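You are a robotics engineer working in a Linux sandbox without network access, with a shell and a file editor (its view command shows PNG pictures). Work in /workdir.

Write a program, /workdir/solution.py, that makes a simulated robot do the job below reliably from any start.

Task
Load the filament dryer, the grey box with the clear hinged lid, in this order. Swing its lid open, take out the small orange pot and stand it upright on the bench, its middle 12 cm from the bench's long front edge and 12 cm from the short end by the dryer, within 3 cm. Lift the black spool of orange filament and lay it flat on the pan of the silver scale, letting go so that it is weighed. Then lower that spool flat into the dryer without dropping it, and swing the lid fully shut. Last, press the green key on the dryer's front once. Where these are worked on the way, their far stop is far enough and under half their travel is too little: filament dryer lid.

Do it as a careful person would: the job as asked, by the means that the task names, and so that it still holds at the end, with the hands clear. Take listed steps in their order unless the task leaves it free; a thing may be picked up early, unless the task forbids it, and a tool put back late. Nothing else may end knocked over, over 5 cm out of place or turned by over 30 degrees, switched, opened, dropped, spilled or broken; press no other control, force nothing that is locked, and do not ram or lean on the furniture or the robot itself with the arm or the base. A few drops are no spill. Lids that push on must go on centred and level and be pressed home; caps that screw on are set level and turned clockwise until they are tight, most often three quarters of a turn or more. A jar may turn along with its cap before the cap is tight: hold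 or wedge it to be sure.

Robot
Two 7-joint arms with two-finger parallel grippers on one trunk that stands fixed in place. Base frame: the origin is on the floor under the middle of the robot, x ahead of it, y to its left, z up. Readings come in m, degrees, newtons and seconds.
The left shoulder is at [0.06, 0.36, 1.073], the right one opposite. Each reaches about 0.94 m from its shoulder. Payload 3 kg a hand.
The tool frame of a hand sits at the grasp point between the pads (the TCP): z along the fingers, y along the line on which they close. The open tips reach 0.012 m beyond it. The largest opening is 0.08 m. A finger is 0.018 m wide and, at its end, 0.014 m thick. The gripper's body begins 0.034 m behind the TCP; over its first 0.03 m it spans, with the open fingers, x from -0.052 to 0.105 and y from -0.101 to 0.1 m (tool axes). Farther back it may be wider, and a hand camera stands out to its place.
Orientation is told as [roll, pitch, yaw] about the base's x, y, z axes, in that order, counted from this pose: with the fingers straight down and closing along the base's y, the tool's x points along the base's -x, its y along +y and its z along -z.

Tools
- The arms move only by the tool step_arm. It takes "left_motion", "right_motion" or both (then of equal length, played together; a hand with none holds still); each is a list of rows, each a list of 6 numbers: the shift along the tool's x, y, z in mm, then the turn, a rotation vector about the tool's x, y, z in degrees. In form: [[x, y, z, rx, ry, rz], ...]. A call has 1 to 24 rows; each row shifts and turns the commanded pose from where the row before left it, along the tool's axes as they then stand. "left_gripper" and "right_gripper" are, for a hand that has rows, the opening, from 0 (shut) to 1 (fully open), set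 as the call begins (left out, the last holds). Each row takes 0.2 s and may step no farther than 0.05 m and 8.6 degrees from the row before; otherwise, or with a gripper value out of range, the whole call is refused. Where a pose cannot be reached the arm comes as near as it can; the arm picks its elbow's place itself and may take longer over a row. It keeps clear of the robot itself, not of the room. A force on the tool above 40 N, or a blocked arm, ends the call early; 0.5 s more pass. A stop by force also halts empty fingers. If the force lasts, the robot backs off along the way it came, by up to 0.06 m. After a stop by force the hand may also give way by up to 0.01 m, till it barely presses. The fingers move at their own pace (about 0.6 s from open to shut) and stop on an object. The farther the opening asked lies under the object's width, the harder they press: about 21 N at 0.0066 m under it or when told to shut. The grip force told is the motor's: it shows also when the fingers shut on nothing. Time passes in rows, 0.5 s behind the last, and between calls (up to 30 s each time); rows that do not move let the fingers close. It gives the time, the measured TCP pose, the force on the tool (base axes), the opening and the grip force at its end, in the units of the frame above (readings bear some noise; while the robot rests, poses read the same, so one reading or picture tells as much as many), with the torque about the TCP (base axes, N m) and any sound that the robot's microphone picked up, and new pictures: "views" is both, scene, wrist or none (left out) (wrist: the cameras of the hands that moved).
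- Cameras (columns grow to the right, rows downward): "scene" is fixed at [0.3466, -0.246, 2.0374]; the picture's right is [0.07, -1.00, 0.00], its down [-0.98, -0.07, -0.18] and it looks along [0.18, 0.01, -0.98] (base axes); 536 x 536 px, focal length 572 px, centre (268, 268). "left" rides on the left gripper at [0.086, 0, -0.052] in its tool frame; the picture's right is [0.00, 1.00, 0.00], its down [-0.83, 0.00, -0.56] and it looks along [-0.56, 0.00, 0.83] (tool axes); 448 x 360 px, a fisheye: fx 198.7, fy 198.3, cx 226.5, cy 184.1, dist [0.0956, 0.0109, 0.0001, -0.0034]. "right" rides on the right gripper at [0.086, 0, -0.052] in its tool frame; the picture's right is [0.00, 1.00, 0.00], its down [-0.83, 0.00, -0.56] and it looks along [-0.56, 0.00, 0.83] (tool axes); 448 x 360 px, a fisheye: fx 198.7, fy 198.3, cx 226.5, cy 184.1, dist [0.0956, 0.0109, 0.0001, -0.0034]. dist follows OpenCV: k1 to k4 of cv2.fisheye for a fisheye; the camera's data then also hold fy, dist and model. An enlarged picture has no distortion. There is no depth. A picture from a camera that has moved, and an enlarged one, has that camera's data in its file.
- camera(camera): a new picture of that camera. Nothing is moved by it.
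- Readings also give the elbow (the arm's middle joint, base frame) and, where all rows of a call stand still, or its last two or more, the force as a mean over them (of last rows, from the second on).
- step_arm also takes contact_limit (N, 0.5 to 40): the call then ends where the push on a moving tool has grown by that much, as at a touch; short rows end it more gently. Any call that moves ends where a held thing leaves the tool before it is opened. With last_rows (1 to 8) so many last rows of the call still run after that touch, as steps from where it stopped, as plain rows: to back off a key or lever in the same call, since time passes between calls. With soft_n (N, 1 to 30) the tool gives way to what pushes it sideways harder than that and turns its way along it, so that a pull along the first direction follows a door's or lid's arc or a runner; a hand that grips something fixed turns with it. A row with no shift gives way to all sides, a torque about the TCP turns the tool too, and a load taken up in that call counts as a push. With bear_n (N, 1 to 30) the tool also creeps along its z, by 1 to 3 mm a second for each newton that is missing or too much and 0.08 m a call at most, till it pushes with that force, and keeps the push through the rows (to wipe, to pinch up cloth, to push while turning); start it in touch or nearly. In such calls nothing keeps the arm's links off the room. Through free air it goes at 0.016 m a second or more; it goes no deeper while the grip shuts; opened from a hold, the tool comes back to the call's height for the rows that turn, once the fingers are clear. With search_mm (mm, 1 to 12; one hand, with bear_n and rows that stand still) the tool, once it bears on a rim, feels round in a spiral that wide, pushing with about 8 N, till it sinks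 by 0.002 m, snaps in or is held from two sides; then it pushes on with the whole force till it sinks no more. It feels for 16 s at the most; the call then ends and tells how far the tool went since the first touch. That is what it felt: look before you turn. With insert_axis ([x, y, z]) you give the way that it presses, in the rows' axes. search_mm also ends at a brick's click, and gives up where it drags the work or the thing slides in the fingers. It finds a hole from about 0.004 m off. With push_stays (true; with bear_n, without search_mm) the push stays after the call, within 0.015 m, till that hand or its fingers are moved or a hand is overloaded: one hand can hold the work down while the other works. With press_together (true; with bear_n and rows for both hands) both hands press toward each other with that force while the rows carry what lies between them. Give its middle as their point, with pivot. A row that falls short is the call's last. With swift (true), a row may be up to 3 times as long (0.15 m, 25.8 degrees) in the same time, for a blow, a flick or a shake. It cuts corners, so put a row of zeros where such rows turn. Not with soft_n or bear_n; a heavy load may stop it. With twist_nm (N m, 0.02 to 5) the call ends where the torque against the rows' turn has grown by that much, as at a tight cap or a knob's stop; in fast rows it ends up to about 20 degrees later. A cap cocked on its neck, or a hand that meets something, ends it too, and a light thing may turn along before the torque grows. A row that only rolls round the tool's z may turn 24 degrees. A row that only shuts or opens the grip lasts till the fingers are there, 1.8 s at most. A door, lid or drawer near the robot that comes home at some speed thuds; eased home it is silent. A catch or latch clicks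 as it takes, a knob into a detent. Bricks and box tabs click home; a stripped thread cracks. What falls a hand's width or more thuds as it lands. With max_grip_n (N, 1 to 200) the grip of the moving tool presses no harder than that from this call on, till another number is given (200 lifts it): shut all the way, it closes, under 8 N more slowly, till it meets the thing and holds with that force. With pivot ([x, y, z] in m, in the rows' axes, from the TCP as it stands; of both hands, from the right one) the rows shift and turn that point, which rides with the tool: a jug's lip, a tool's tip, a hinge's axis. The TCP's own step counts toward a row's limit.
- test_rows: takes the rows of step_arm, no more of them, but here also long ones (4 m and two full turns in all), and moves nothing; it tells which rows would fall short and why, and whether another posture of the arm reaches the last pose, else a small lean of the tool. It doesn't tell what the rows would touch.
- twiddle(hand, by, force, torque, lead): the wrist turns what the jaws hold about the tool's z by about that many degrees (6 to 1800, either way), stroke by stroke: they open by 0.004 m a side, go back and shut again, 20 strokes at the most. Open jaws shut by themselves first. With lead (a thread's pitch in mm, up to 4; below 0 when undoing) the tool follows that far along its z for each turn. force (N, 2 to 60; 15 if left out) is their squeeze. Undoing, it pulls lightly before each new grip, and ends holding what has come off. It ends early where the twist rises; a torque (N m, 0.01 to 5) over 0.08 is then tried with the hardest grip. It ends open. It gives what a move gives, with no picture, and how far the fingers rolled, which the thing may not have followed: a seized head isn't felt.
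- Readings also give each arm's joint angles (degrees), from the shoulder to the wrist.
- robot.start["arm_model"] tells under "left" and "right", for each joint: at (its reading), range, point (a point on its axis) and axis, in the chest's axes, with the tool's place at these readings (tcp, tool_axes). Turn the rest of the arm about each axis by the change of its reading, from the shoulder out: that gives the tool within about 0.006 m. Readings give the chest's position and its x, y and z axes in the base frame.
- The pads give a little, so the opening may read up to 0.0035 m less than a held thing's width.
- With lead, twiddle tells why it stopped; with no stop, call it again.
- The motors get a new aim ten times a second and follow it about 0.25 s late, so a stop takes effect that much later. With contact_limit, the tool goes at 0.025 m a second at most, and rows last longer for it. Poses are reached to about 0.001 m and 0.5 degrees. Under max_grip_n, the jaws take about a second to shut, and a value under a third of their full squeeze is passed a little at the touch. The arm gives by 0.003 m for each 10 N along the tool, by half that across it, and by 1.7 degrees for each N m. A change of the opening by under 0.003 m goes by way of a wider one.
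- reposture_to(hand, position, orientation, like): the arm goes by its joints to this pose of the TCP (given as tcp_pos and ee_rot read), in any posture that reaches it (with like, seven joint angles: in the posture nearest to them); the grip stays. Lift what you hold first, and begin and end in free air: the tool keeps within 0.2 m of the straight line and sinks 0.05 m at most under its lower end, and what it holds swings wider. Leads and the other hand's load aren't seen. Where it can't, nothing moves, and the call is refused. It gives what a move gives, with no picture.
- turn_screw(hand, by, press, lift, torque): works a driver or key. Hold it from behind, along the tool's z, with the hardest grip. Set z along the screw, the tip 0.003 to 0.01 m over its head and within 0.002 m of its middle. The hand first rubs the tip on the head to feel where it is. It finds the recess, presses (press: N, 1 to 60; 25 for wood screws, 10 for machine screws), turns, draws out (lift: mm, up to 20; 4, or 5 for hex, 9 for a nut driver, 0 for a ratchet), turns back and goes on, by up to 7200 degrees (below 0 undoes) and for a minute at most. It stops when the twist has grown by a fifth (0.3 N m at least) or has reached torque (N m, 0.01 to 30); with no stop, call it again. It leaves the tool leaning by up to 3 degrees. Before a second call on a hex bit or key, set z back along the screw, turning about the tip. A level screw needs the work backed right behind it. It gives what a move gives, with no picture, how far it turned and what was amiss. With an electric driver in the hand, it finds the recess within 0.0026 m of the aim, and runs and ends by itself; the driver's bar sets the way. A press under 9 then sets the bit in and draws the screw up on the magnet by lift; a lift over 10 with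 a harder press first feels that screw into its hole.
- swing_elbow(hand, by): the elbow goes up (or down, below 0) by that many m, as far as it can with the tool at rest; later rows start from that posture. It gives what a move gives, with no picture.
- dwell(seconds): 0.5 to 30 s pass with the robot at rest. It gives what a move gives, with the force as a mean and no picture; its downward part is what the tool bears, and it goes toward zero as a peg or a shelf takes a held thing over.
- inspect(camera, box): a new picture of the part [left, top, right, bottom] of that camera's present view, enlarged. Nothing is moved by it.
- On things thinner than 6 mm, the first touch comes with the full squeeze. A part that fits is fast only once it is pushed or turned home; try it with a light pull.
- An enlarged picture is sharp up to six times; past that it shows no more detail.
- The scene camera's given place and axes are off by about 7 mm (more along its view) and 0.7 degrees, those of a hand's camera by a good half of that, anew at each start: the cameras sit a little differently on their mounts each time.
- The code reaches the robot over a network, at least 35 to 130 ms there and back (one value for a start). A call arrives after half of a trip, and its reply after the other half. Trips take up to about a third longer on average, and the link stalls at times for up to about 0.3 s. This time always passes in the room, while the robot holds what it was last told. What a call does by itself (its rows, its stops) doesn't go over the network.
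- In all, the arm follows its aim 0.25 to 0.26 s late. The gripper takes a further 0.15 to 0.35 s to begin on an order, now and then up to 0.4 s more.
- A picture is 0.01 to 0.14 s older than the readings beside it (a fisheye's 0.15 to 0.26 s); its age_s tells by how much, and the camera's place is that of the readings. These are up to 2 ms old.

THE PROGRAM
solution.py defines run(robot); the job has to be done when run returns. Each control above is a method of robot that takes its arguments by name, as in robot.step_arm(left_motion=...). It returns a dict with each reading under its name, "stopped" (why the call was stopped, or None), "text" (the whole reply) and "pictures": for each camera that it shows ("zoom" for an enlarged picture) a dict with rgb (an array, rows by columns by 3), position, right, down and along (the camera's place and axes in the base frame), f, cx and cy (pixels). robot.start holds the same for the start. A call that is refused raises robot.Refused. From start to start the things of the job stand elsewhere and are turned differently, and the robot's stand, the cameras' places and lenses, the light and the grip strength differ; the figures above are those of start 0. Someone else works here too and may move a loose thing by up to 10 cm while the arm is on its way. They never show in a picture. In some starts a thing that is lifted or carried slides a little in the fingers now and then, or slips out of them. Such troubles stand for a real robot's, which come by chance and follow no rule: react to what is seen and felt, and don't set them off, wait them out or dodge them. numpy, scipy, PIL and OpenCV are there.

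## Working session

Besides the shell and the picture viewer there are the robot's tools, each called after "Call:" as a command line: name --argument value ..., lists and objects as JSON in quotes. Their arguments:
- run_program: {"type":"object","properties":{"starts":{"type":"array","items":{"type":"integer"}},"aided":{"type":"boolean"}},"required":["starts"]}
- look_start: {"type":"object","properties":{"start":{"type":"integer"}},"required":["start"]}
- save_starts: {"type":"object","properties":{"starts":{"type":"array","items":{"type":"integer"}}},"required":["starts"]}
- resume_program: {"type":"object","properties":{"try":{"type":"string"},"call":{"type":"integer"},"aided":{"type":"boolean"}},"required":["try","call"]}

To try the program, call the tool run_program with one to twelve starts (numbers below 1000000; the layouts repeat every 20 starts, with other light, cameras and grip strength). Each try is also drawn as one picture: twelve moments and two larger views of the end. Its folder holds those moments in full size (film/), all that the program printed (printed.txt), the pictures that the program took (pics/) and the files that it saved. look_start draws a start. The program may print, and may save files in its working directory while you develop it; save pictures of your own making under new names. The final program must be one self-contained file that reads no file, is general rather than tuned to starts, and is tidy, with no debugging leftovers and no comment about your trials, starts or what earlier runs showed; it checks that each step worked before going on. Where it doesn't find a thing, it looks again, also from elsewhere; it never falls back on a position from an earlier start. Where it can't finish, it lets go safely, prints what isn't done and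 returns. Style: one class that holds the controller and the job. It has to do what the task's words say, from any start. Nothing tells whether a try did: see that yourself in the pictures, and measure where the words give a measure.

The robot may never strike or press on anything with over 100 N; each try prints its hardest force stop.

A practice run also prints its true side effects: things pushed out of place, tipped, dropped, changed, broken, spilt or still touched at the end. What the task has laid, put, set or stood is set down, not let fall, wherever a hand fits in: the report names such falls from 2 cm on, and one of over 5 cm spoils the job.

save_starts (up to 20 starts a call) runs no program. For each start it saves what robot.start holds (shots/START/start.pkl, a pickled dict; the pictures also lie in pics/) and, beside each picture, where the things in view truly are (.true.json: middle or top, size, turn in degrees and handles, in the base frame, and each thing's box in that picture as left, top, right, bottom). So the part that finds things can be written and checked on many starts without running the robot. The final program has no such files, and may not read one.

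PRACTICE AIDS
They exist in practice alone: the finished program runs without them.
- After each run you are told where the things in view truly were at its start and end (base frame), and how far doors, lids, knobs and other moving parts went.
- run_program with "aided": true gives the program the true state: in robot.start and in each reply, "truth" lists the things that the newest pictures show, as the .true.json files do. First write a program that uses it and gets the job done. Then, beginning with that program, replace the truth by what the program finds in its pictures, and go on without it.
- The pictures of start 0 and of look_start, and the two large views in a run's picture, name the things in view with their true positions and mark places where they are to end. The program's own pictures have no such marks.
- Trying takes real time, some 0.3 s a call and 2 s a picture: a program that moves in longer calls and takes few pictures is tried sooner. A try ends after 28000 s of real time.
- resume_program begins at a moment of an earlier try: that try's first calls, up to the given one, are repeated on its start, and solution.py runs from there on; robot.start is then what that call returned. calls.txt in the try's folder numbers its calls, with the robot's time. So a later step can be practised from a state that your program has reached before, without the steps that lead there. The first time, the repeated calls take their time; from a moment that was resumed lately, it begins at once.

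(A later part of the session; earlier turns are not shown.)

```bash
cd /workdir; cat dev/vis.py dev/lib.py dev/sheet.py
```

```text
import sys,glob,time; sys.path.insert(0,'/workdir/dev')
from lib import *
from scipy.optimize import least_squares
from scipy.ndimage import gaussian_filter1d
X,Y,UP=np.eye(3)
STEP, DARK_OUTSIDE, LIGHT_OUTSIDE, DARK_LINE, LIGHT_LINE = range(5)
def view_of(p):
    v=dict(p); v['position']=np.array(p['position'],float); v['axes']=np.column_stack([p['right'],p['down'],p['along']]); return v
def pixels(view,points):
    x,y,z=np.moveaxis((points-view['position'])@view['axes'],-1,0)
    if view.get('model')=='fisheye':
        r=np.hypot(x,y)+1e-9; a=np.arctan2(r,z); s=a*np.polyval([*view['dist'][::-1],1],a*a)/r
    else: s=1/np.maximum(z,1e-3)
    return (view['cx']-0.5+view['f']*s*x).astype('f'),(view['cy']-0.5+view.get('fy',view['f'])*s*y).astype('f')
def colours(view,points):
    return cv2.remap(view['rgb'].astype('f'),*pixels(view,points),cv2.INTER_CUBIC,borderValue=(np.nan,)*3)
def line(a,b,out,kind,sp=0.003):
    a,b=np.array(a,float),np.array(b,float); n=max(6,int(np.linalg.norm(b-a)/sp))
    return np.column_stack([np.linspace(a,b,n),np.tile(out,(n,1)),np.tile(unit(b-a),(n,1)),np.full(n,kind)])
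def ring(c,hx,hy,r,kind,sp=0.003):
    a=np.radians(np.arange(0.25,360,0.5)); n=np.column_stack([np.cos(a),np.sin(a),0*a]); P=c+r*n+np.sign(n)*[hx-r,hy-r,0]
    P=np.vstack([P,P[:1]]); s=np.r_[0,np.cumsum(np.linalg.norm(np.diff(P,axis=0),axis=1))]; t=np.linspace(0,s[-1],max(16,int(s[-1]/sp)),endpoint=False)
    P=np.column_stack([np.interp(t,s,P[:,k]) for k in range(3)]); T=np.roll(P,-1,0)-np.roll(P,1,0); T/=np.linalg.norm(T,axis=1)[:,None]
    return np.column_stack([P,np.cross(T,UP),T,np.full(len(P),kind)])
def edges(view,outline,origin,axes,span,res=0.0003,sig=0.0007):
    P,N,T=(outline[:,k:k+3]@axes.T for k in (0,3,6)); P=P+origin; kind=outline[:,9].astype(int)
    t=np.arange(-span-4*sig,span+4*sig,res)
    c=np.log(np.maximum(colours(view,P[:,None]+t[:,None]*N[:,None]),0)+20)
    d1=gaussian_filter1d(c,sig/res,axis=1,order=1)*sig/res*2.5; d2=gaussian_filter1d(c.mean(-1),sig/res,axis=1,order=2)*(sig/res)**2*2.5
    r=np.nan_to_num(np.stack([np.sqrt((d1**2).mean(-1)),-d1.mean(-1),d1.mean(-1),d2,-d2])[kind,np.arange(len(P))])
    peak=(r>=np.roll(r,1,1))&(r>np.roll(r,-1,1))&(abs(t)<span)
    k=np.argmax(np.where(peak,r*(1-0.5*(t/span)**2),-1),1).clip(1,len(t)-2); i=np.arange(len(P))
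    a,b,c_=r[i,k-1],r[i,k],r[i,k+1]; off=t[k]+res*np.clip(0.5*(a-c_)/(a-2*b+c_-1e-9),-1,1)
    m=np.cross(P+off[:,None]*N-view['position'],T); m/=np.linalg.norm(m,axis=1)[:,None]
    return m,np.clip(b*peak[i,k]/0.15,0,1),off
def fit(views,outline,frame_of,start,spans,prior=None,**kw):
    x=np.array(start,float)
    for span in spans:
        E=[edges(v,outline,*frame_of(x,v),span,**kw) for v in views]
        def gaps(x):
            out=[]
            for v,(m,w,_) in zip(views,E):
                o,A=frame_of(x,v); out.append(((outline[:,:3]@A.T+o-v['position'])*m).sum(1))
            return np.concatenate(out)
        W=np.concatenate([e[1] for e in E])
        for it in range(4):
            w=W/(1+(gaps(x)/(span/(2+it)))**2)
            x=least_squares(lambda y:np.r_[np.sqrt(w)*gaps(y),1e-3*(y-x) if prior is None else prior(y)],x,method='lm').x
    g=gaps(x)
    return x,np.mean(W*(abs(g)<0.001)),g,W
CAM=dict(position=[0.086,0,-0.052],right=[0,1,0],down=[-0.829,0,-0.559],along=[-0.559,0,0.829])
def fingers(w=0.08,t=0.0105,z0=-0.0063,x0=0.00875,sl=0.0):
    return np.vstack([l for s in (1,-1) for l in (line([x0,s*(w/2+t),z0+.002],[x0,s*(w/2+t-sl),0.010],[0,s,0],LIGHT_OUTSIDE,.001),
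        line([x0-.002,s*(w/2+t),z0],[-x0+.002,s*(w/2+t),z0],[0,s*.7,-.7],LIGHT_OUTSIDE,.001))])
def finger_shift(p,F):
    v=view_of({**p,**CAM}); A=v['axes']
    g=np.stack(np.meshgrid(*[np.arange(-0.02,0.0201,0.001)]*2,np.arange(-0.024,0.0241,0.002),indexing='ij'),-1).reshape(-1,3)@A.T
    G=cv2.GaussianBlur(np.log(p['rgb'].mean(-1)+20).astype('f'),(0,0),1); Fs=F[::2]
    def at(d):
        u,w=pixels(v,g[:,None]+Fs[:,:3]+d*Fs[:,3:6]); return np.concatenate([cv2.remap(G,u[i:i+30000],w[i:i+30000],cv2.INTER_LINEAR) for i in range(0,len(u),30000)])
    s=np.clip(at(0.0012)-at(-0.0012),-0.3,0.3).mean(1)
    return fit([v],F,lambda x,v:(x,np.eye(3)),g[s.argmax()],(0.0015,0.001),sig=0.0005,res=0.0002),s.max()
if __name__=='__main__':
    F=fingers(); R=[]
    for i in range(20):
        s=pickle.load(open(f'/workdir/shots/{i}/start.pkl','rb'))
        for h in ('left','right'):
            (x,sup,g,W),sc=finger_shift(s['pictures'][h],F); R.append(x); print(i,h,(x*1000).round(1),round(sup,2),round(sc,2),np.std(g).round(5))
    A=view_of(CAM)['axes']
    R=np.array(R); print(R.mean(0)*1000,np.median(R,0)*1000,(R@A).std(0)*1000)
    print((g*1000).round(1))
import numpy as np, cv2, json, pickle
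from scipy.spatial.transform import Rotation as Rot
np.set_printoptions(precision=4,suppress=True,linewidth=200)
R0=np.diag([-1.,1.,-1.])
Z=np.array([0,0,1.])
def unit(v): v=np.array(v,float); return v/np.linalg.norm(v)
def rot_of(rpy): return Rot.from_euler('xyz',rpy,degrees=True).as_matrix()@R0
def rpy_of(R): return Rot.from_matrix(R@R0.T).as_euler('xyz',degrees=True)
def Rz(a): return Rot.from_euler('z',a,degrees=True).as_matrix()
def Ry(a): return Rot.from_euler('y',a,degrees=True).as_matrix()
def Rx(a): return Rot.from_euler('x',a,degrees=True).as_matrix()
def Rax(ax,a): return Rot.from_rotvec(unit(ax)*np.radians(a)).as_matrix()
def frame(z,y):
    z=unit(z); y=unit(y-z*np.dot(y,z)); return np.column_stack([np.cross(y,z),y,z])
def project(pic,P):
    P=np.atleast_2d(P)-np.array(pic['position'])
    x=P@np.array(pic['right']);y=P@np.array(pic['down']);z=P@np.array(pic['along'])
    if pic.get('model')=='fisheye':
        r=np.hypot(x,y)+1e-12; th=np.arctan2(r,z);k=pic['dist']
        d=th*(1+k[0]*th**2+k[1]*th**4+k[2]*th**6+k[3]*th**8)
        return np.stack([pic['cx']+pic['f']*d*x/r,pic['cy']+pic['fy']*d*y/r],-1)
    return np.stack([pic['cx']+pic['f']*x/z,pic['cy']+pic['f']*y/z],-1)
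class Dev:
    def __init__(s,robot):
        s.r=robot; s.last=robot.start
        s.cmd={h:s.pose(h) for h in ('left','right')}
    def pose(s,h): return np.array(s.last[h+'_tcp_pos']),rot_of(s.last[h+'_ee_rot'])
    def rows(s,p0,R0_,p1,R1,step=0.04,ang=7):
        rv=Rot.from_matrix(R0_.T@R1).as_rotvec()
        n=max(1,int(np.ceil(max(np.linalg.norm(p1-p0)/step,np.degrees(np.linalg.norm(rv))/ang))))
        out=[];R=R0_
        for i in range(n):
            out.append([*(R.T@(p1-p0)/n*1000),*np.degrees(rv/n)])
            R=R@Rot.from_rotvec(rv/n).as_matrix()
        return [[float(v) for v in r] for r in out]
    def path(s,h,poses,step=0.04,ang=7,grip=None,hold=0,**kw):
        p0,Rc=s.cmd[h]; rows=[]
        for p,R in poses:
            if R is None:R=Rc
            p=np.array(p,float)
            rows+=s.rows(p0,Rc,p,R,step,ang); p0,Rc=p,R
        rows+=[[0]*6]*hold
        if grip is not None: kw[h+'_gripper']=grip
        s.cmd[h]=(p0,Rc)
        for i in range(0,len(rows),24):
            s.last=s.r.step_arm(**{h+'_motion':rows[i:i+24]},**kw)
            if s.last['stopped']: s.cmd[h]=s.pose(h); break
        if 'soft_n' in kw or 'bear_n' in kw: s.cmd[h]=s.pose(h)
        s.show(h,p0,Rc)
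        return s.last
    def move(s,h,p,R=None,**kw): return s.path(h,[(p,R)],**kw)
    def settle(s,h,p,R=None,n=2):
        for i in range(n):
            q,Q=s.pose(h); e=np.array(p)-q
            if np.linalg.norm(e)<0.0004: break
            c,C=s.cmd[h]
            s.move(h,c+e,C)
    def show(s,h,p=None,R=None):
        l=s.last; q,Q=s.pose(h)
        e='' if p is None else f"err {np.round((q-p)*1000,1)} {np.round(Rot.from_matrix(Q@R.T).as_rotvec(degrees=True),1)}"
        std=('time_s','left_','right_','chest','left joints','right joints')
        extra=[x for x in l['text'].split('\n') if not x.startswith(std)]
        print(h[0],'t',l['time_s'],'at',l[h+'_tcp_pos'],e,'F',l[h+'_ft_force'],'T',l[h+'_torque'],'op',l[h+'_opening'],l[h+'_finger_force'],'q',[round(v) for v in l[h+'_joint angles']],extra or '')
    def grip(s,h,g,n=1,**kw):
        s.last=s.r.step_arm(**{h+'_motion':[[0]*6]*n,h+'_gripper':g},**kw); s.show(h,*s.cmd[h]); return s.last
    def zoom(s,cam,P,half):
        pic=s.r.camera(camera=cam)['pictures'][cam]
        u,v=project(pic,P)[0]
        H_,W_=pic["rgb"].shape[:2]; u=np.clip(u,half,W_-half); v=np.clip(v,half,H_-half)
        return s.r.inspect(camera=cam,box=[int(u-half),int(v-half),int(u+half),int(v+half)])
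    def truth(s,cam='scene'):
        return {t['name']:t for t in s.r.camera(camera=cam)['truth']}
def ortho(pic,centre,half,res,yaw=0):
    n=int(round(2*half/res)); g=(np.arange(n)-(n-1)/2)*res
    ex=Rz(yaw)@np.array([1.,0,0]); ey=Rz(yaw)@np.array([0,1.,0])
    P=np.array(centre)+g[None,:,None]*ex-g[:,None,None]*ey
    uv=project(pic,P.reshape(-1,3)).reshape(n,n,2).astype(np.float32)-0.5
    return cv2.remap(pic['rgb'],uv[...,0],uv[...,1],cv2.INTER_CUBIC)
def loadpic(f):
    p=json.load(open(f+'.json')); p['rgb']=cv2.imread(f+'.png')[:,:,::-1].copy(); return p
def bp(pic,uv,z):
    d=(uv[0]-pic['cx'])/pic['f']*np.array(pic['right'])+(uv[1]-pic['cy'])/pic['f']*np.array(pic['down'])+np.array(pic['along'])
    o=np.array(pic['position']); return o+d*(z-o[2])/d[2]
import sys,cv2,numpy as np
out=sys.argv[1]; cols=int(sys.argv[2]); h=int(sys.argv[3]); fs=sys.argv[4:]
ims=[]
for f in fs:
    im=cv2.imread(f); im=cv2.resize(im,(int(im.shape[1]*h/im.shape[0]),h),interpolation=cv2.INTER_CUBIC if h>im.shape[0] else cv2.INTER_AREA)
    p=f.split('/'); cv2.putText(im,(p[1] if len(p)>2 else '')+' '+p[-1][:-4],(3,14),0,0.45,(0,255,255),1); ims.append(im)
w=max(i.shape[1] for i in ims)
ims=[np.pad(i,((0,0),(0,w-i.shape[1]),(0,0))) for i in ims]
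while len(ims)%cols: ims.append(ims[0]*0)
cv2.imwrite(out,np.vstack([np.hstack(ims[i:i+cols]) for i in range(0,len(ims),cols)]))
```

```bash
cd /workdir; ls runs/026_start14/pics | grep png | tr '\n' ' '; python3 dev/sheet.py dev/s.png 4 360 runs/026_start14/pics/00[0-9]*.png runs/026_start14/pics/010*.png; cat runs/026_start14/pics/002_left.json; cat shots/0/pics/*scene.true.json | head -c 5000
```

```text
000_left.png 000_right.png 000_scene.png 002_left.png 003_right.png 006_left.png 007_right.png 009_left.png 010_right.png 011_scene.png 015_right.png 016_zoom.png 041_right.png 044_right.png 045_zoom.png 062_right.png 063_zoom.png 066_right.png 067_zoom.png 071_left.png 072_zoom.png 078_left.png 083_left.png 088_left.png 094_left.png 095_zoom.png 101_right.png 102_zoom.png 106_right.png 111_right.png 115_right.png 121_right.png 122_zoom.png 124_right.png 125_zoom.png 128_right.png {"position": [0.432, 0.2814, 1.1667], "right": [0.7408, 0.666, -0.0874], "down": [0.6314, -0.6459, 0.4291], "along": [0.2294, -0.373, -0.899], "f": 198.7, "cx": 226.5, "cy": 184.1, "fy": 198.3, "dist": [0.0956, 0.0109, 0.0001, -0.0034], "model": "fisheye", "age_s": 0.222}{"time_s": 0.0, "things": [{"name": "filament dryer lid", "centre": [0.866, -0.47, 0.879], "handles": [[0.803, -0.406, 0.91]], "moves": "turns", "axis": [0.71, 0.71, 0.0], "pivot": [0.96, -0.564, 0.866], "now": -0.0, "shut_open": [0.0, 100.0], "box": [307, 67, 461, 213]}, {"name": "printed desiccant pot", "centre": [0.842, -0.445, 0.824], "size": [0.07, 0.068, 0.06], "yaw": -135.0, "tilt": 0, "foot_top_z": [0.794, 0.854], "box": [351, 138, 385, 176]}, {"name": "bench front strip", "top": [0.969, 0.516, 0.76], "size": [1.7, 0.24], "yaw": -135.0}, {"name": "part-used orange filament spool", "centre": [0.543, 0.109, 0.792], "size":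 [0.2, 0.2, 0.065], "yaw": 171.0, "tilt": 0, "foot_top_z": [0.76, 0.825], "box": [66, 229, 161, 301]}, {"name": "kitchen scale pan", "top": [0.783, -0.076, 0.778], "size": [0.146, 0.14], "yaw": -135.0}, {"name": "filament dryer well", "top": [0.87, -0.474, 0.794], "size": [0.224, 0.224], "yaw": -135.0}, {"name": "filament dryer key", "centre": [0.716, -0.422, 0.823], "handles": [[0.716, -0.422, 0.826]], "moves": "slides", "axis": [0.0, 0.0, -1.0], "now": -0.0, "shut_open": [0.0, 0.003], "box": [351, 207, 359, 215]}]}
```

View /workdir/dev/s.png

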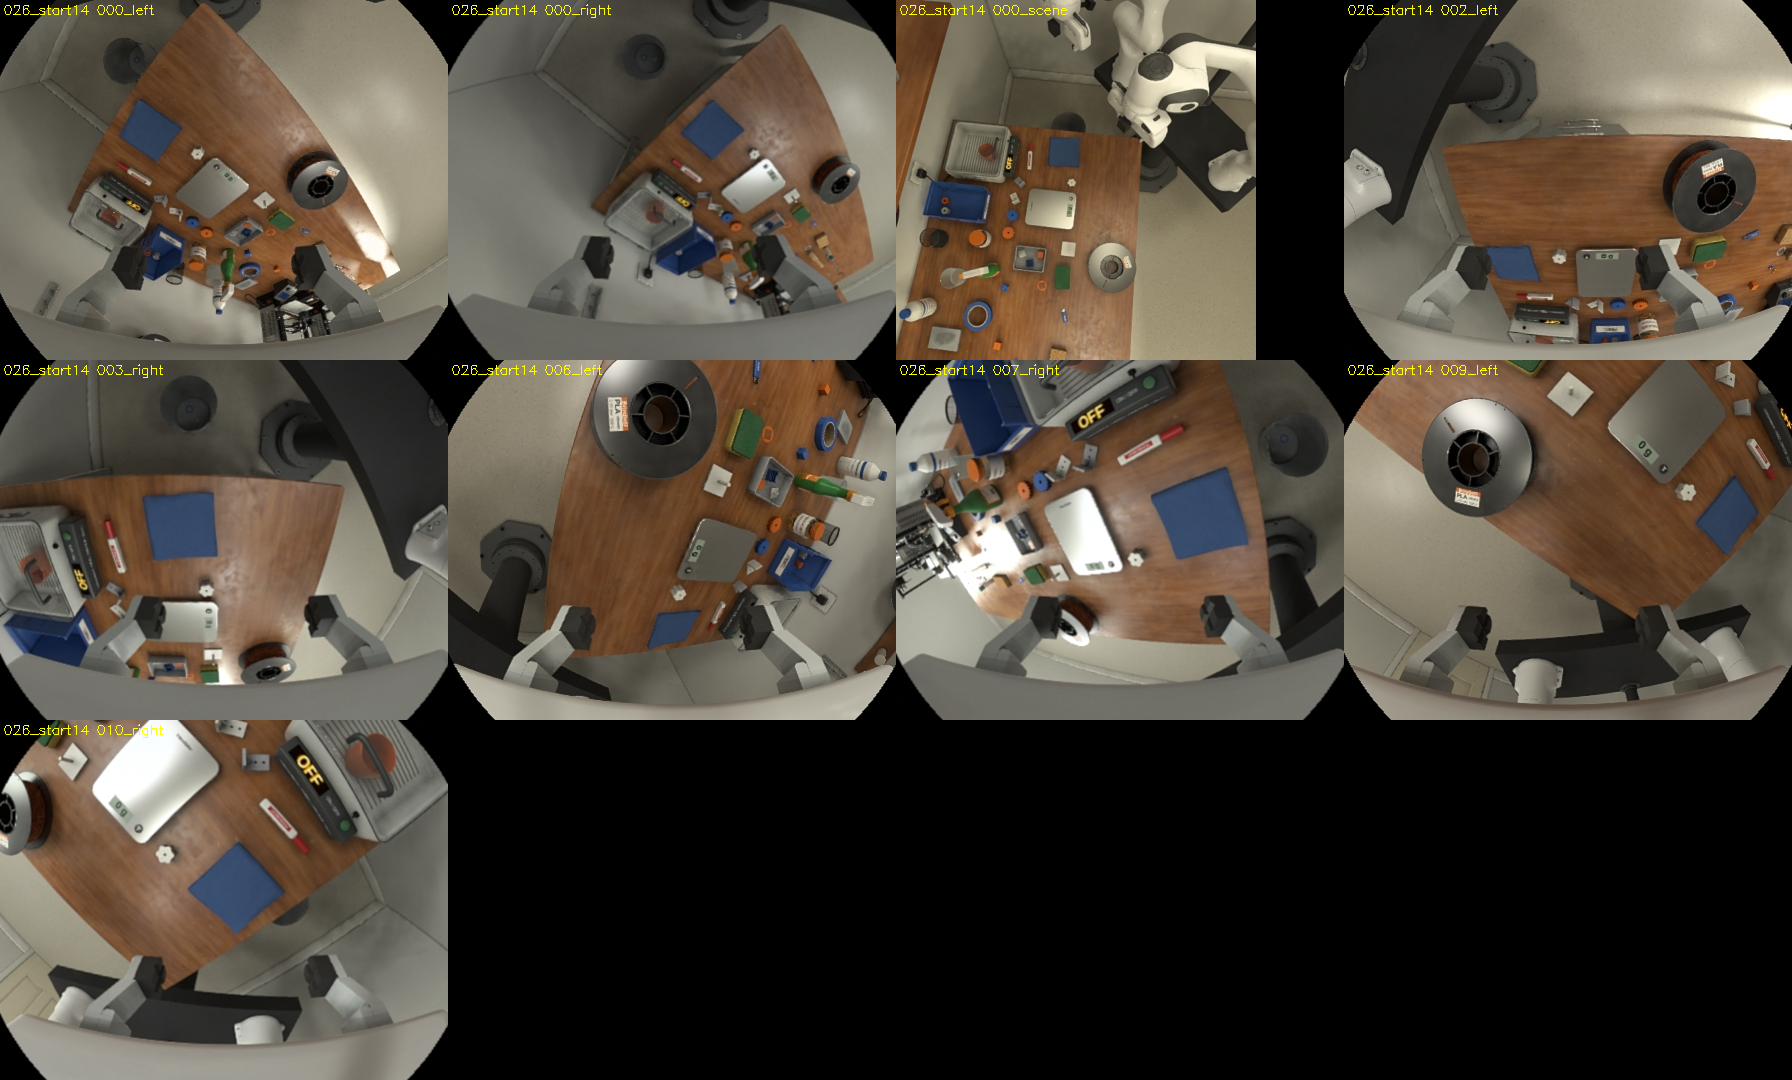

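```bash
cd /workdir; python3 dev/sheet.py dev/s.png 4 448 runs/026_start14/pics/*zoom.png runs/026_start0/pics/016_zoom.png runs/026_start9/pics/016_zoom.png runs/026_start19/pics/016_zoom.png; cat runs/026_start14/pics/016_zoom.json
```

```text
{"position": [0.7776, -0.4115, 1.1397], "right": [-0.4821, -0.8621, -0.1559], "down": [-0.8658, 0.496, -0.0657], "along": [0.1339, 0.1033, -0.9856], "f": 275.0, "cx": 225.0, "cy": 324.7, "age_s": 0.25}
```

View /workdir/dev/s.png

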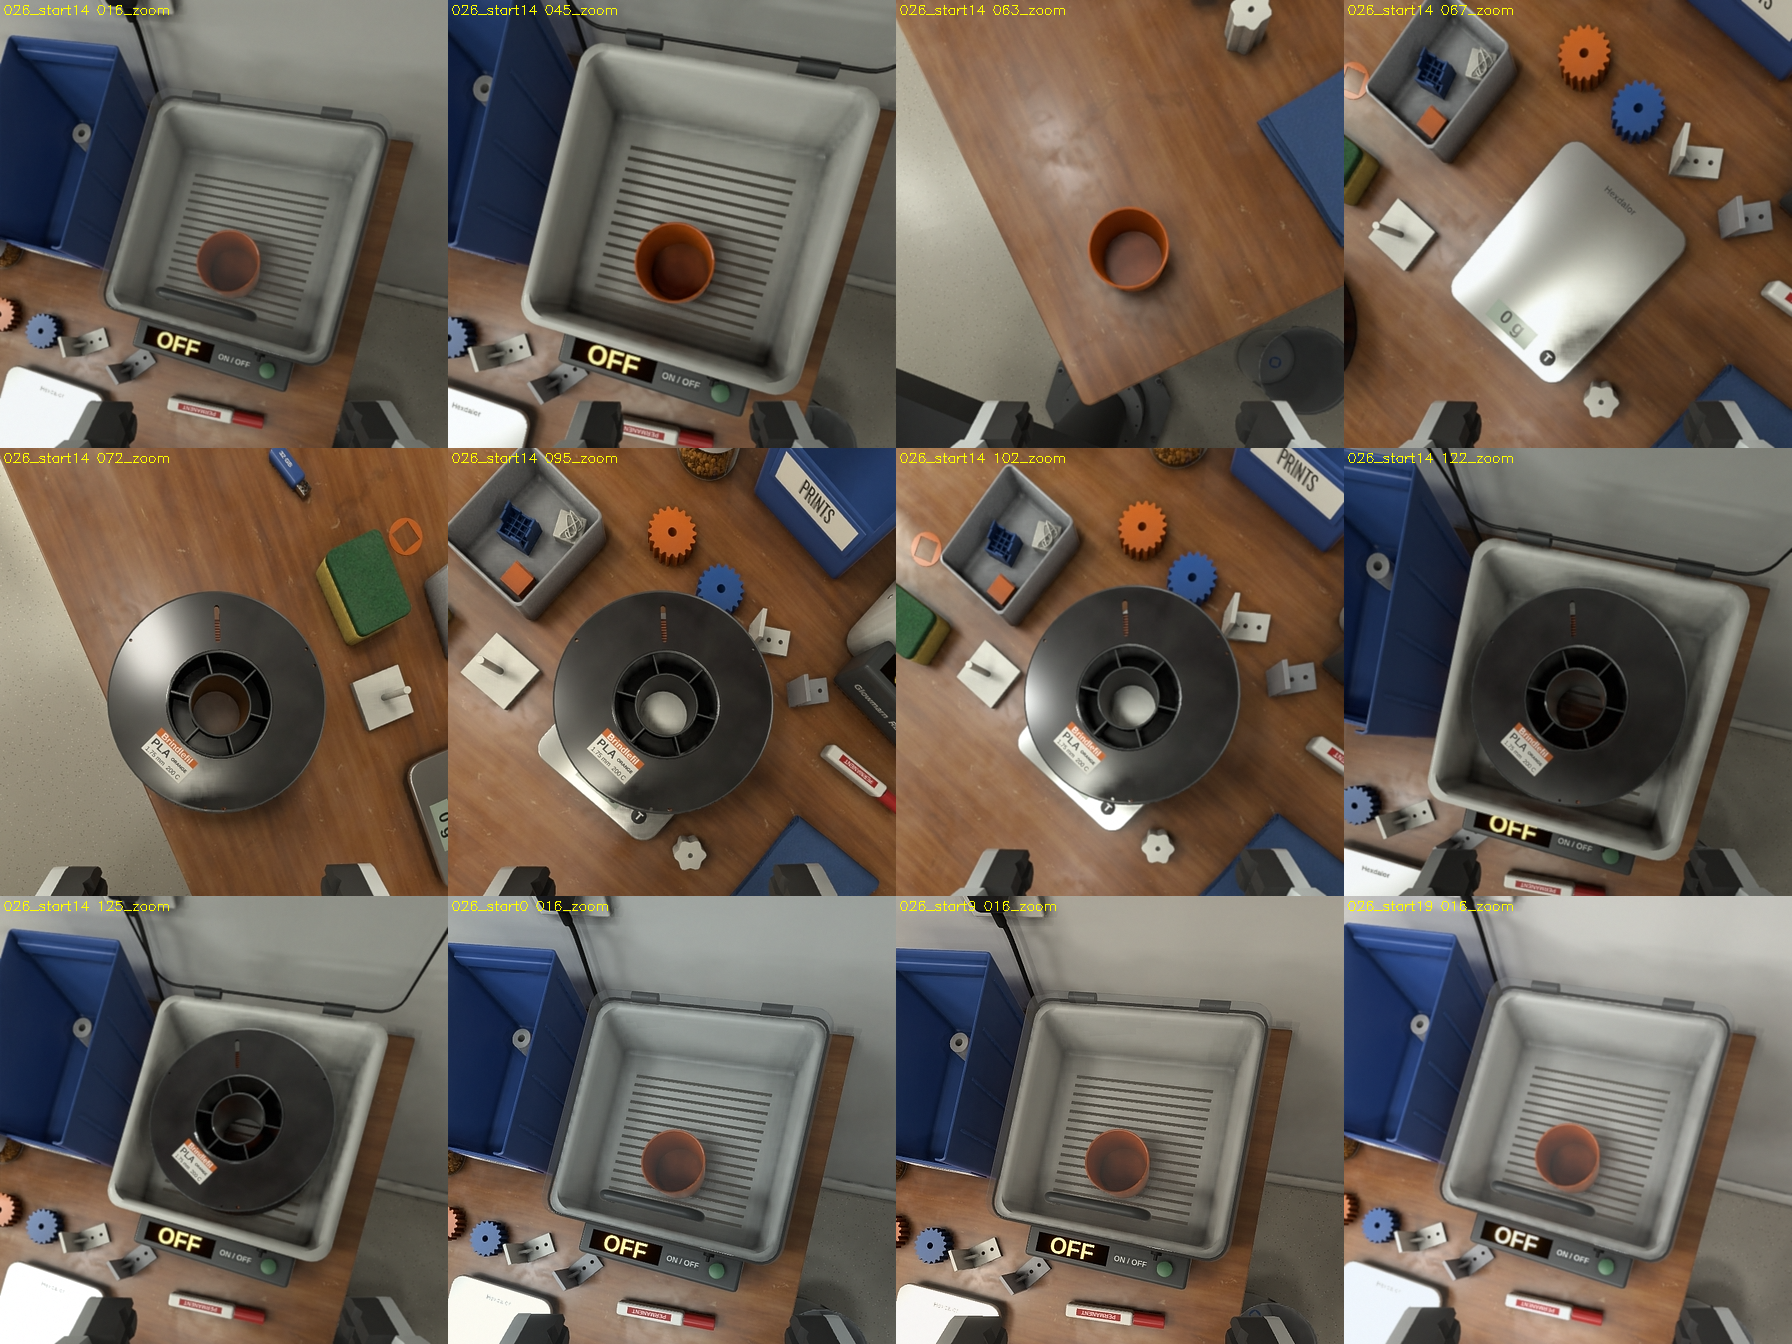

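```bash
cd /workdir; P=runs/026_start14/pics; python3 dev/sheet.py dev/s.png 4 360 $P/041_right.png $P/078_left.png $P/083_left.png $P/088_left.png $P/106_right.png $P/111_right.png $P/115_right.png $P/128_right.png; cut -c1-230 runs/026_start14/log.txt | grep -v -e camera -e inspect | sed -e 's/T=\[[^]]*\]//' | awk 'NR>8' | cut -c1-190
```

```text
18 open_lid>settle step_arm r t=25.1 p=[0.7904, -0.3244, 0.9136] F=[0.4, 0.3, 0.3]  w=0.0598/0.0 q=[23, 36, -20, 100, -58, 29, -167] 
19 open_lid step_arm r t=27.5 p=[0.8034, -0.3378, 0.8716] F=[-0.2, 0.8, -0.5]  w=0.0598/0.1 q=[21, 43, -20, 96, -59, 26, -165] 
20 open_lid>settle step_arm r t=28.4 p=[0.8031, -0.3363, 0.8731] F=[0.2, -0.7, -0.7]  w=0.0598/0.1 q=[21, 43, -19, 96, -58, 26, -166] 
21 open_lid>settle step_arm r t=29.4 p=[0.8037, -0.3356, 0.8724] F=[0.4, 0.5, 0.0]  w=0.0598/0.0 q=[21, 43, -20, 96, -58, 26, -166] 
22 open_lid>settle step_arm r t=30.4 p=[0.8034, -0.3369, 0.8726] F=[-0.2, 1.4, 0.2]  w=0.0598/0.0 q=[21, 43, -20, 96, -58, 26, -166] 
23 open_lid>follow_lid step_arm r t=38.5 p=[0.8615, -0.3941, 0.9936] F=[-0.4, 0.6, -1.4]  w=0.0599/0.1 q=[18, 40, -22, 86, -57, 30, -175] 
24 open_lid>follow_lid step_arm r t=39.5 p=[0.8671, -0.3993, 0.9998] F=[-1.2, -0.6, -1.7]  w=0.0599/0.0 q=[17, 41, -22, 84, -58, 30, -175] 
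25 open_lid>follow_lid>set_fingers step_arm r t=41.7 p=[0.8669, -0.3988, 0.9998] F=[-1.2, 1.0, -0.6]  w=0.0135/0.6 q=[17, 41, -22, 84, -58, 30, -175] 
26 open_lid>follow_lid step_arm r t=43.7 p=[0.8593, -0.3929, 1.0062] F=[-0.4, 0.3, -0.5]  w=0.0135/0.2 q=[34, 46, -40, 88, -88, 35, -138] 
27 open_lid>follow_lid>set_fingers step_arm r t=45.2 p=[0.8591, -0.3927, 1.006] F=[-1.1, 1.1, -0.3]  w=0.0206/0.4 q=[34, 46, -40, 88, -87, 35, -139] 
28 open_lid>follow_lid step_arm r t=46.6 p=[0.8568, -0.3906, 1.008] F=[-0.3, -0.2, 0.5]  w=0.0206/1.0 q=[40, 51, -46, 89, -95, 41, -127] 
29 open_lid>follow_lid>set_fingers step_arm r t=48.5 p=[0.8567, -0.3902, 1.0079] F=[-0.5, 1.6, -1.1]  w=0.0497/0.5 q=[40, 51, -46, 89, -94, 41, -127] 
30 open_lid>follow_lid step_arm r t=58.2 p=[0.8, -0.5113, 1.0331] F=[-0.2, 0.4, 0.0]  w=0.0496/0.0 q=[29, 35, -42, 101, -113, 34, -32] 
31 open_lid>follow_lid step_arm r t=64.2 p=[0.8919, -0.6024, 1.0471] F=[0.5, 0.4, -0.7]  w=0.0496/0.3 q=[11, 53, -38, 71, -107, 27, -37] 
32 open_lid>back_off step_arm r t=66.0 p=[0.8425, -0.5522, 1.0493] F=[-0.5, -0.2, 0.0]  w=0.0496/0.1 q=[24, 43, -43, 89, -113, 32, -30] 
34 stand_pot>find_pot>travel step_arm r t=69.3 p=[0.7866, -0.3836, 0.9964] F=[0.1, -0.2, 1.0]  w=0.0496/0.0 q=[-4, 25, 1, 107, -33, 18, -123] 
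37 stand_pot>travel step_arm r t=72.5 p=[0.8772, -0.4093, 0.8883] F=[-0.8, 0.0, 0.2]  w=0.0796/0.1 q=[-14, 59, 18, 60, -19, 52, -172] 
38 stand_pot>settle step_arm r t=73.5 p=[0.8774, -0.4108, 0.8837] F=[-0.2, -0.3, 0.1]  w=0.0796/0.0 q=[-14, 59, 18, 59, -19, 52, -172] 
39 stand_pot>settle step_arm r t=74.5 p=[0.8772, -0.4093, 0.8861] F=[0.9, 0.4, -1.0]  w=0.0796/0.0 q=[-14, 59, 18, 60, -19, 52, -172] 
40 stand_pot step_arm r t=76.7 p=[0.8766, -0.4085, 0.8451] F=[0.4, 0.6, 0.5]  w=0.0796/0.1 q=[-13, 63, 17, 59, -19, 49, -172] 
41 stand_pot>set_fingers step_arm r t=79.1 p=[0.8766, -0.4087, 0.8453] F=[-1.1, 0.4, 0.5]  w=0.068/9.7 q=[-13, 62, 17, 59, -19, 49, -172] 
42 stand_pot step_arm r t=82.6 p=[0.7485, -0.2829, 0.938] F=[0.3, 0.0, -0.5]  w=0.068/9.7 q=[-13, 30, 22, 103, -20, 39, -157] 
43 stand_pot step_arm r t=86.8 p=[0.4077, -0.027, 0.8496] F=[-1.1, -0.4, 0.4]  w=0.068/10.4 q=[6, 14, 32, 147, -34, 11, -154] 
44 stand_pot>settle step_arm r t=87.8 p=[0.4102, -0.0284, 0.8469] F=[-0.2, -0.4, -0.5]  w=0.068/9.9 q=[6, 15, 32, 146, -35, 11, -154] 
45 stand_pot step_arm r t=90.7 p=[0.4104, -0.0284, 0.8112] F=[-1.0, -0.4, -0.5]  w=0.0677/8.8 q=[15, 21, 21, 144, -46, 7, -145] ["stopped in row 11 (right hand): the force on the tool change
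46 stand_pot>set_fingers step_arm r t=92.5 p=[0.4099, -0.0292, 0.8113] F=[-0.6, -0.1, -0.7]  w=0.0799/0.0 q=[15, 21, 21, 144, -46, 7, -144] 
47 stand_pot step_arm r t=93.9 p=[0.4093, -0.03, 0.8707] F=[-0.3, -0.3, 0.4]  w=0.0799/0.1 q=[-2, 11, 41, 148, -26, 13, -161] 
48 stand_pot>find_pot>travel step_arm r t=96.9 p=[0.3177, -0.0775, 0.9621] F=[-1.1, -0.6, 0.4]  w=0.0799/0.1 q=[18, -26, 52, 172, 51, -2, -177] 
51 weigh_spool>find_scale>travel step_arm r t=100.6 p=[0.7149, -0.0556, 0.9845] F=[0.6, -0.5, 0.4]  w=0.0799/0.2 q=[-111, -35, 134, 107, 30, 21, -167] 
54 weigh_spool>carry_spool>park>travel step_arm r t=104.2 p=[0.4798, -0.4012, 1.1525] F=[0.5, -0.6, -0.2]  w=0.0799/0.1 q=[-58, -35, 42, 131, 24, 78, -141] 
55 weigh_spool>carry_spool>find_spool>travel step_arm l t=107.2 p=[0.6629, 0.3135, 0.9918] F=[-0.3, 1.2, 0.8]  w=0.0799/0.0 q=[24, 8, -22, 132, -31, 13, -123] 
58 weigh_spool>carry_spool>travel step_arm l t=112.0 p=[0.6924, 0.3385, 0.8559] F=[-0.3, -0.3, -0.1]  w=0.0799/0.1 q=[17, 32, -16, 108, 12, 41, -98] 
59 weigh_spool>carry_spool>settle step_arm l t=113.0 p=[0.6935, 0.3394, 0.8572] F=[1.1, -0.3, -0.7]  w=0.0799/0.0 q=[17, 32, -16, 108, 12, 42, -98] 
60 weigh_spool>carry_spool>settle step_arm l t=114.0 p=[0.6949, 0.3398, 0.8584] F=[-0.5, -0.3, -0.5]  w=0.0799/0.1 q=[17, 32, -16, 108, 12, 42, -98] 
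61 weigh_spool>carry_spool>settle step_arm l t=115.0 p=[0.6943, 0.3387, 0.8575] F=[-0.5, 0.6, -0.1]  w=0.0799/0.0 q=[16, 32, -15, 108, 13, 41, -98] 
63 weigh_spool>carry_spool step_arm l t=117.1 p=[0.6946, 0.3385, 0.823] F=[-0.3, -0.3, -0.8]  w=0.0799/0.1 q=[15, 36, -14, 108, 14, 38, -99] 
64 weigh_spool>carry_spool>set_fingers step_arm l t=118.9 p=[0.6945, 0.3384, 0.8232] F=[0.4, -0.4, -0.7]  w=0.0739/36.9 q=[15, 36, -14, 108, 14, 38, -99] 
65 weigh_spool>carry_spool step_arm l t=121.0 p=[0.6947, 0.339, 0.8682] F=[0.5, -0.5, -9.5]  w=0.0739/36.8 q=[17, 31, -17, 108, 13, 43, -98] 
67 weigh_spool>carry_spool step_arm l t=125.7 p=[0.7612, -0.0094, 0.8704] F=[0.4, -0.4, -8.9]  w=0.0739/37.0 q=[31, 62, -6, 51, 5, 67, -92] 
68 weigh_spool>carry_spool>settle step_arm l t=127.4 p=[0.7637, -0.0129, 0.8678] F=[0.0, 0.2, -9.9]  w=0.0739/37.0 q=[30, 64, -6, 48, 5, 68, -92] 
69 weigh_spool>carry_spool>settle step_arm l t=128.4 p=[0.7627, -0.0115, 0.8687] F=[0.4, -1.0, -9.5]  w=0.0739/37.4 q=[30, 64, -6, 48, 6, 69, -92] 
71 weigh_spool>carry_spool step_arm l t=130.7 p=[0.7626, -0.0106, 0.8417] F=[-0.4, -0.1, -6.7]  w=0.0739/36.9 q=[30, 65, -5, 49, 5, 66, -91] ["stopped in row 8 (left hand): the force on the 
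72 weigh_spool>carry_spool>set_fingers step_arm l t=133.5 p=[0.7629, -0.0108, 0.842] F=[-0.1, -0.3, 0.4]  w=0.0799/0.1 q=[30, 66, -5, 47, 5, 67, -91] 
73 weigh_spool>carry_spool step_arm l t=135.1 p=[0.7623, -0.0111, 0.8812] F=[0.3, 0.0, 0.0]  w=0.0799/0.2 q=[30, 63, -5, 48, 5, 70, -91] 
74 weigh_spool>carry_spool>find_spool>travel step_arm l t=139.9 p=[0.7254, -0.0227, 1.008] F=[-0.3, 0.9, 0.0]  w=0.0799/0.0 q=[34, 31, -4, 95, -18, 27, -135] 
77 weigh_spool dwell r t=142.7 p=[0.4798, -0.401, 1.1524] F=[-0.1, -0.5, 0.8]  w=0.0799/0.1 q=[-58, -35, 42, 131, 23, 78, -141] 
78 load_spool>carry_spool>park>travel step_arm l t=146.5 p=[0.4811, 0.3992, 1.1541] F=[0.0, -0.3, 0.4]  w=0.0799/0.0 q=[11, -25, -14, 132, -6, 73, -114] 
79 load_spool>carry_spool>find_spool>travel step_arm r t=150.4 p=[0.7212, -0.05, 1.0082] F=[1.1, 0.0, -0.5]  w=0.0799/0.1 q=[-109, -35, 131, 104, 30, 24, -166] 
82 load_spool>carry_spool>travel step_arm r t=155.0 p=[0.7616, -0.066, 0.8763] F=[0.1, -0.6, 0.3]  w=0.0799/0.1 q=[-129, -63, 133, 66, 44, 68, -108] 
83 load_spool>carry_spool>settle step_arm r t=156.0 p=[0.7619, -0.0648, 0.8747] F=[-0.4, 0.2, -0.2]  w=0.0799/0.0 q=[-130, -63, 133, 66, 45, 69, -108] 
84 load_spool>carry_spool>settle step_arm r t=157.0 p=[0.7617, -0.0648, 0.876] F=[0.5, 0.0, 0.5]  w=0.0799/0.0 q=[-129, -63, 133, 66, 44, 68, -108] 
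86 load_spool>carry_spool step_arm r t=159.1 p=[0.7617, -0.0647, 0.8399] F=[-1.0, -1.2, -0.6]  w=0.0799/0.1 q=[-131, -65, 136, 66, 44, 65, -108] 
87 load_spool>carry_spool>set_fingers step_arm r t=160.9 p=[0.7612, -0.0649, 0.8397] F=[1.5, 1.8, -0.1]  w=0.0738/37.5 q=[-130, -65, 136, 66, 44, 65, -108] 
88 load_spool>carry_spool step_arm r t=164.8 p=[0.7615, -0.0629, 0.9489] F=[-1.1, -0.6, -9.9]  w=0.0737/36.8 q=[-129, -58, 131, 63, 41, 75, -106] 
90 load_spool>carry_spool step_arm r t=170.5 p=[0.8396, -0.4326, 0.9483] F=[-0.4, -0.2, -8.4]  w=0.0737/37.3 q=[-162, -64, 129, 52, 45, 80, -105] 
91 load_spool>carry_spool>settle step_arm r t=171.5 p=[0.8415, -0.4326, 0.9493] F=[0.1, 0.5, -9.1]  w=0.0737/36.9 q=[-162, -65, 129, 50, 45, 81, -105] 
93 load_spool>carry_spool step_arm r t=176.7 p=[0.8427, -0.4316, 0.856] F=[-2.4, 0.6, -6.7]  w=0.0737/36.8 q=[-162, -71, 130, 53, 49, 72, -106] ["stopped in row 21 (right hand): the force on
94 load_spool>carry_spool>set_fingers step_arm r t=179.2 p=[0.843, -0.4316, 0.8545] F=[0.3, -0.1, 0.6]  w=0.0802/0.2 q=[-162, -72, 131, 52, 49, 73, -106] 
95 load_spool>carry_spool step_arm r t=180.8 p=[0.8429, -0.4315, 0.8941] F=[-1.1, 0.0, 0.3]  w=0.0802/0.1 q=[-162, -69, 129, 52, 48, 76, -106] 
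96 load_spool>carry_spool>find_spool>travel step_arm r t=185.6 p=[0.8157, -0.4009, 1.0238] F=[-0.3, 0.3, -0.4]  w=0.0802/0.0 q=[-134, -44, 123, 96, 42, 32, -172] 
99 shut_lid>find_dryer>travel step_arm r t=187.6 p=[0.7559, -0.3782, 1.0479] F=[-0.2, -0.2, 0.6]  w=0.0802/0.1 q=[-120, -33, 117, 114, 43, 17, -175] 
102 shut_lid>travel step_arm r t=192.8 p=[0.8379, -0.544, 1.0368] F=[0.1, 0.4, -0.4]  w=0.0397/0.0 q=[-135, -99, 92, 98, 29, -9, -110] 
104 shut_lid step_arm r t=193.9 p=[0.8772, -0.5825, 1.0408] F=[0.1, 0.3, 0.0]  w=0.0397/0.1 q=[-146, -99, 88, 86, 18, -6, -98] 
105 shut_lid>settle step_arm r t=194.9 p=[0.8765, -0.584, 1.0442] F=[-0.1, 0.3, 0.7]  w=0.0397/0.0 q=[-146, -98, 88, 86, 17, -6, -99] 
106 shut_lid>settle step_arm r t=195.9 p=[0.8765, -0.5836, 1.0432] F=[0.2, -0.3, 0.7]  w=0.0397/0.1 q=[-146, -98, 88, 86, 17, -6, -99] 
107 shut_lid step_arm r t=197.5 p=[0.8931, -0.5998, 1.0466] F=[-0.8, 0.5, -0.8]  w=0.0397/0.0 q=[-150, -98, 87, 79, 17, -4, -98] 
108 shut_lid>set_fingers step_arm r t=203.7 p=[0.8928, -0.6006, 1.046] F=[-1.6, -2.0, -0.4]  w=0.0028/14.0 q=[-150, -98, 87, 79, 17, -4, -98] 
109 shut_lid step_arm r t=210.5 p=[0.8321, -0.5397, 1.0123] F=[-4.6, 0.0, 3.4]  w=0.0028/14.4 q=[-137, -80, 111, 88, -98, 52, -4] ["stopped in row 11 (right hand): the force on the tool chan
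```

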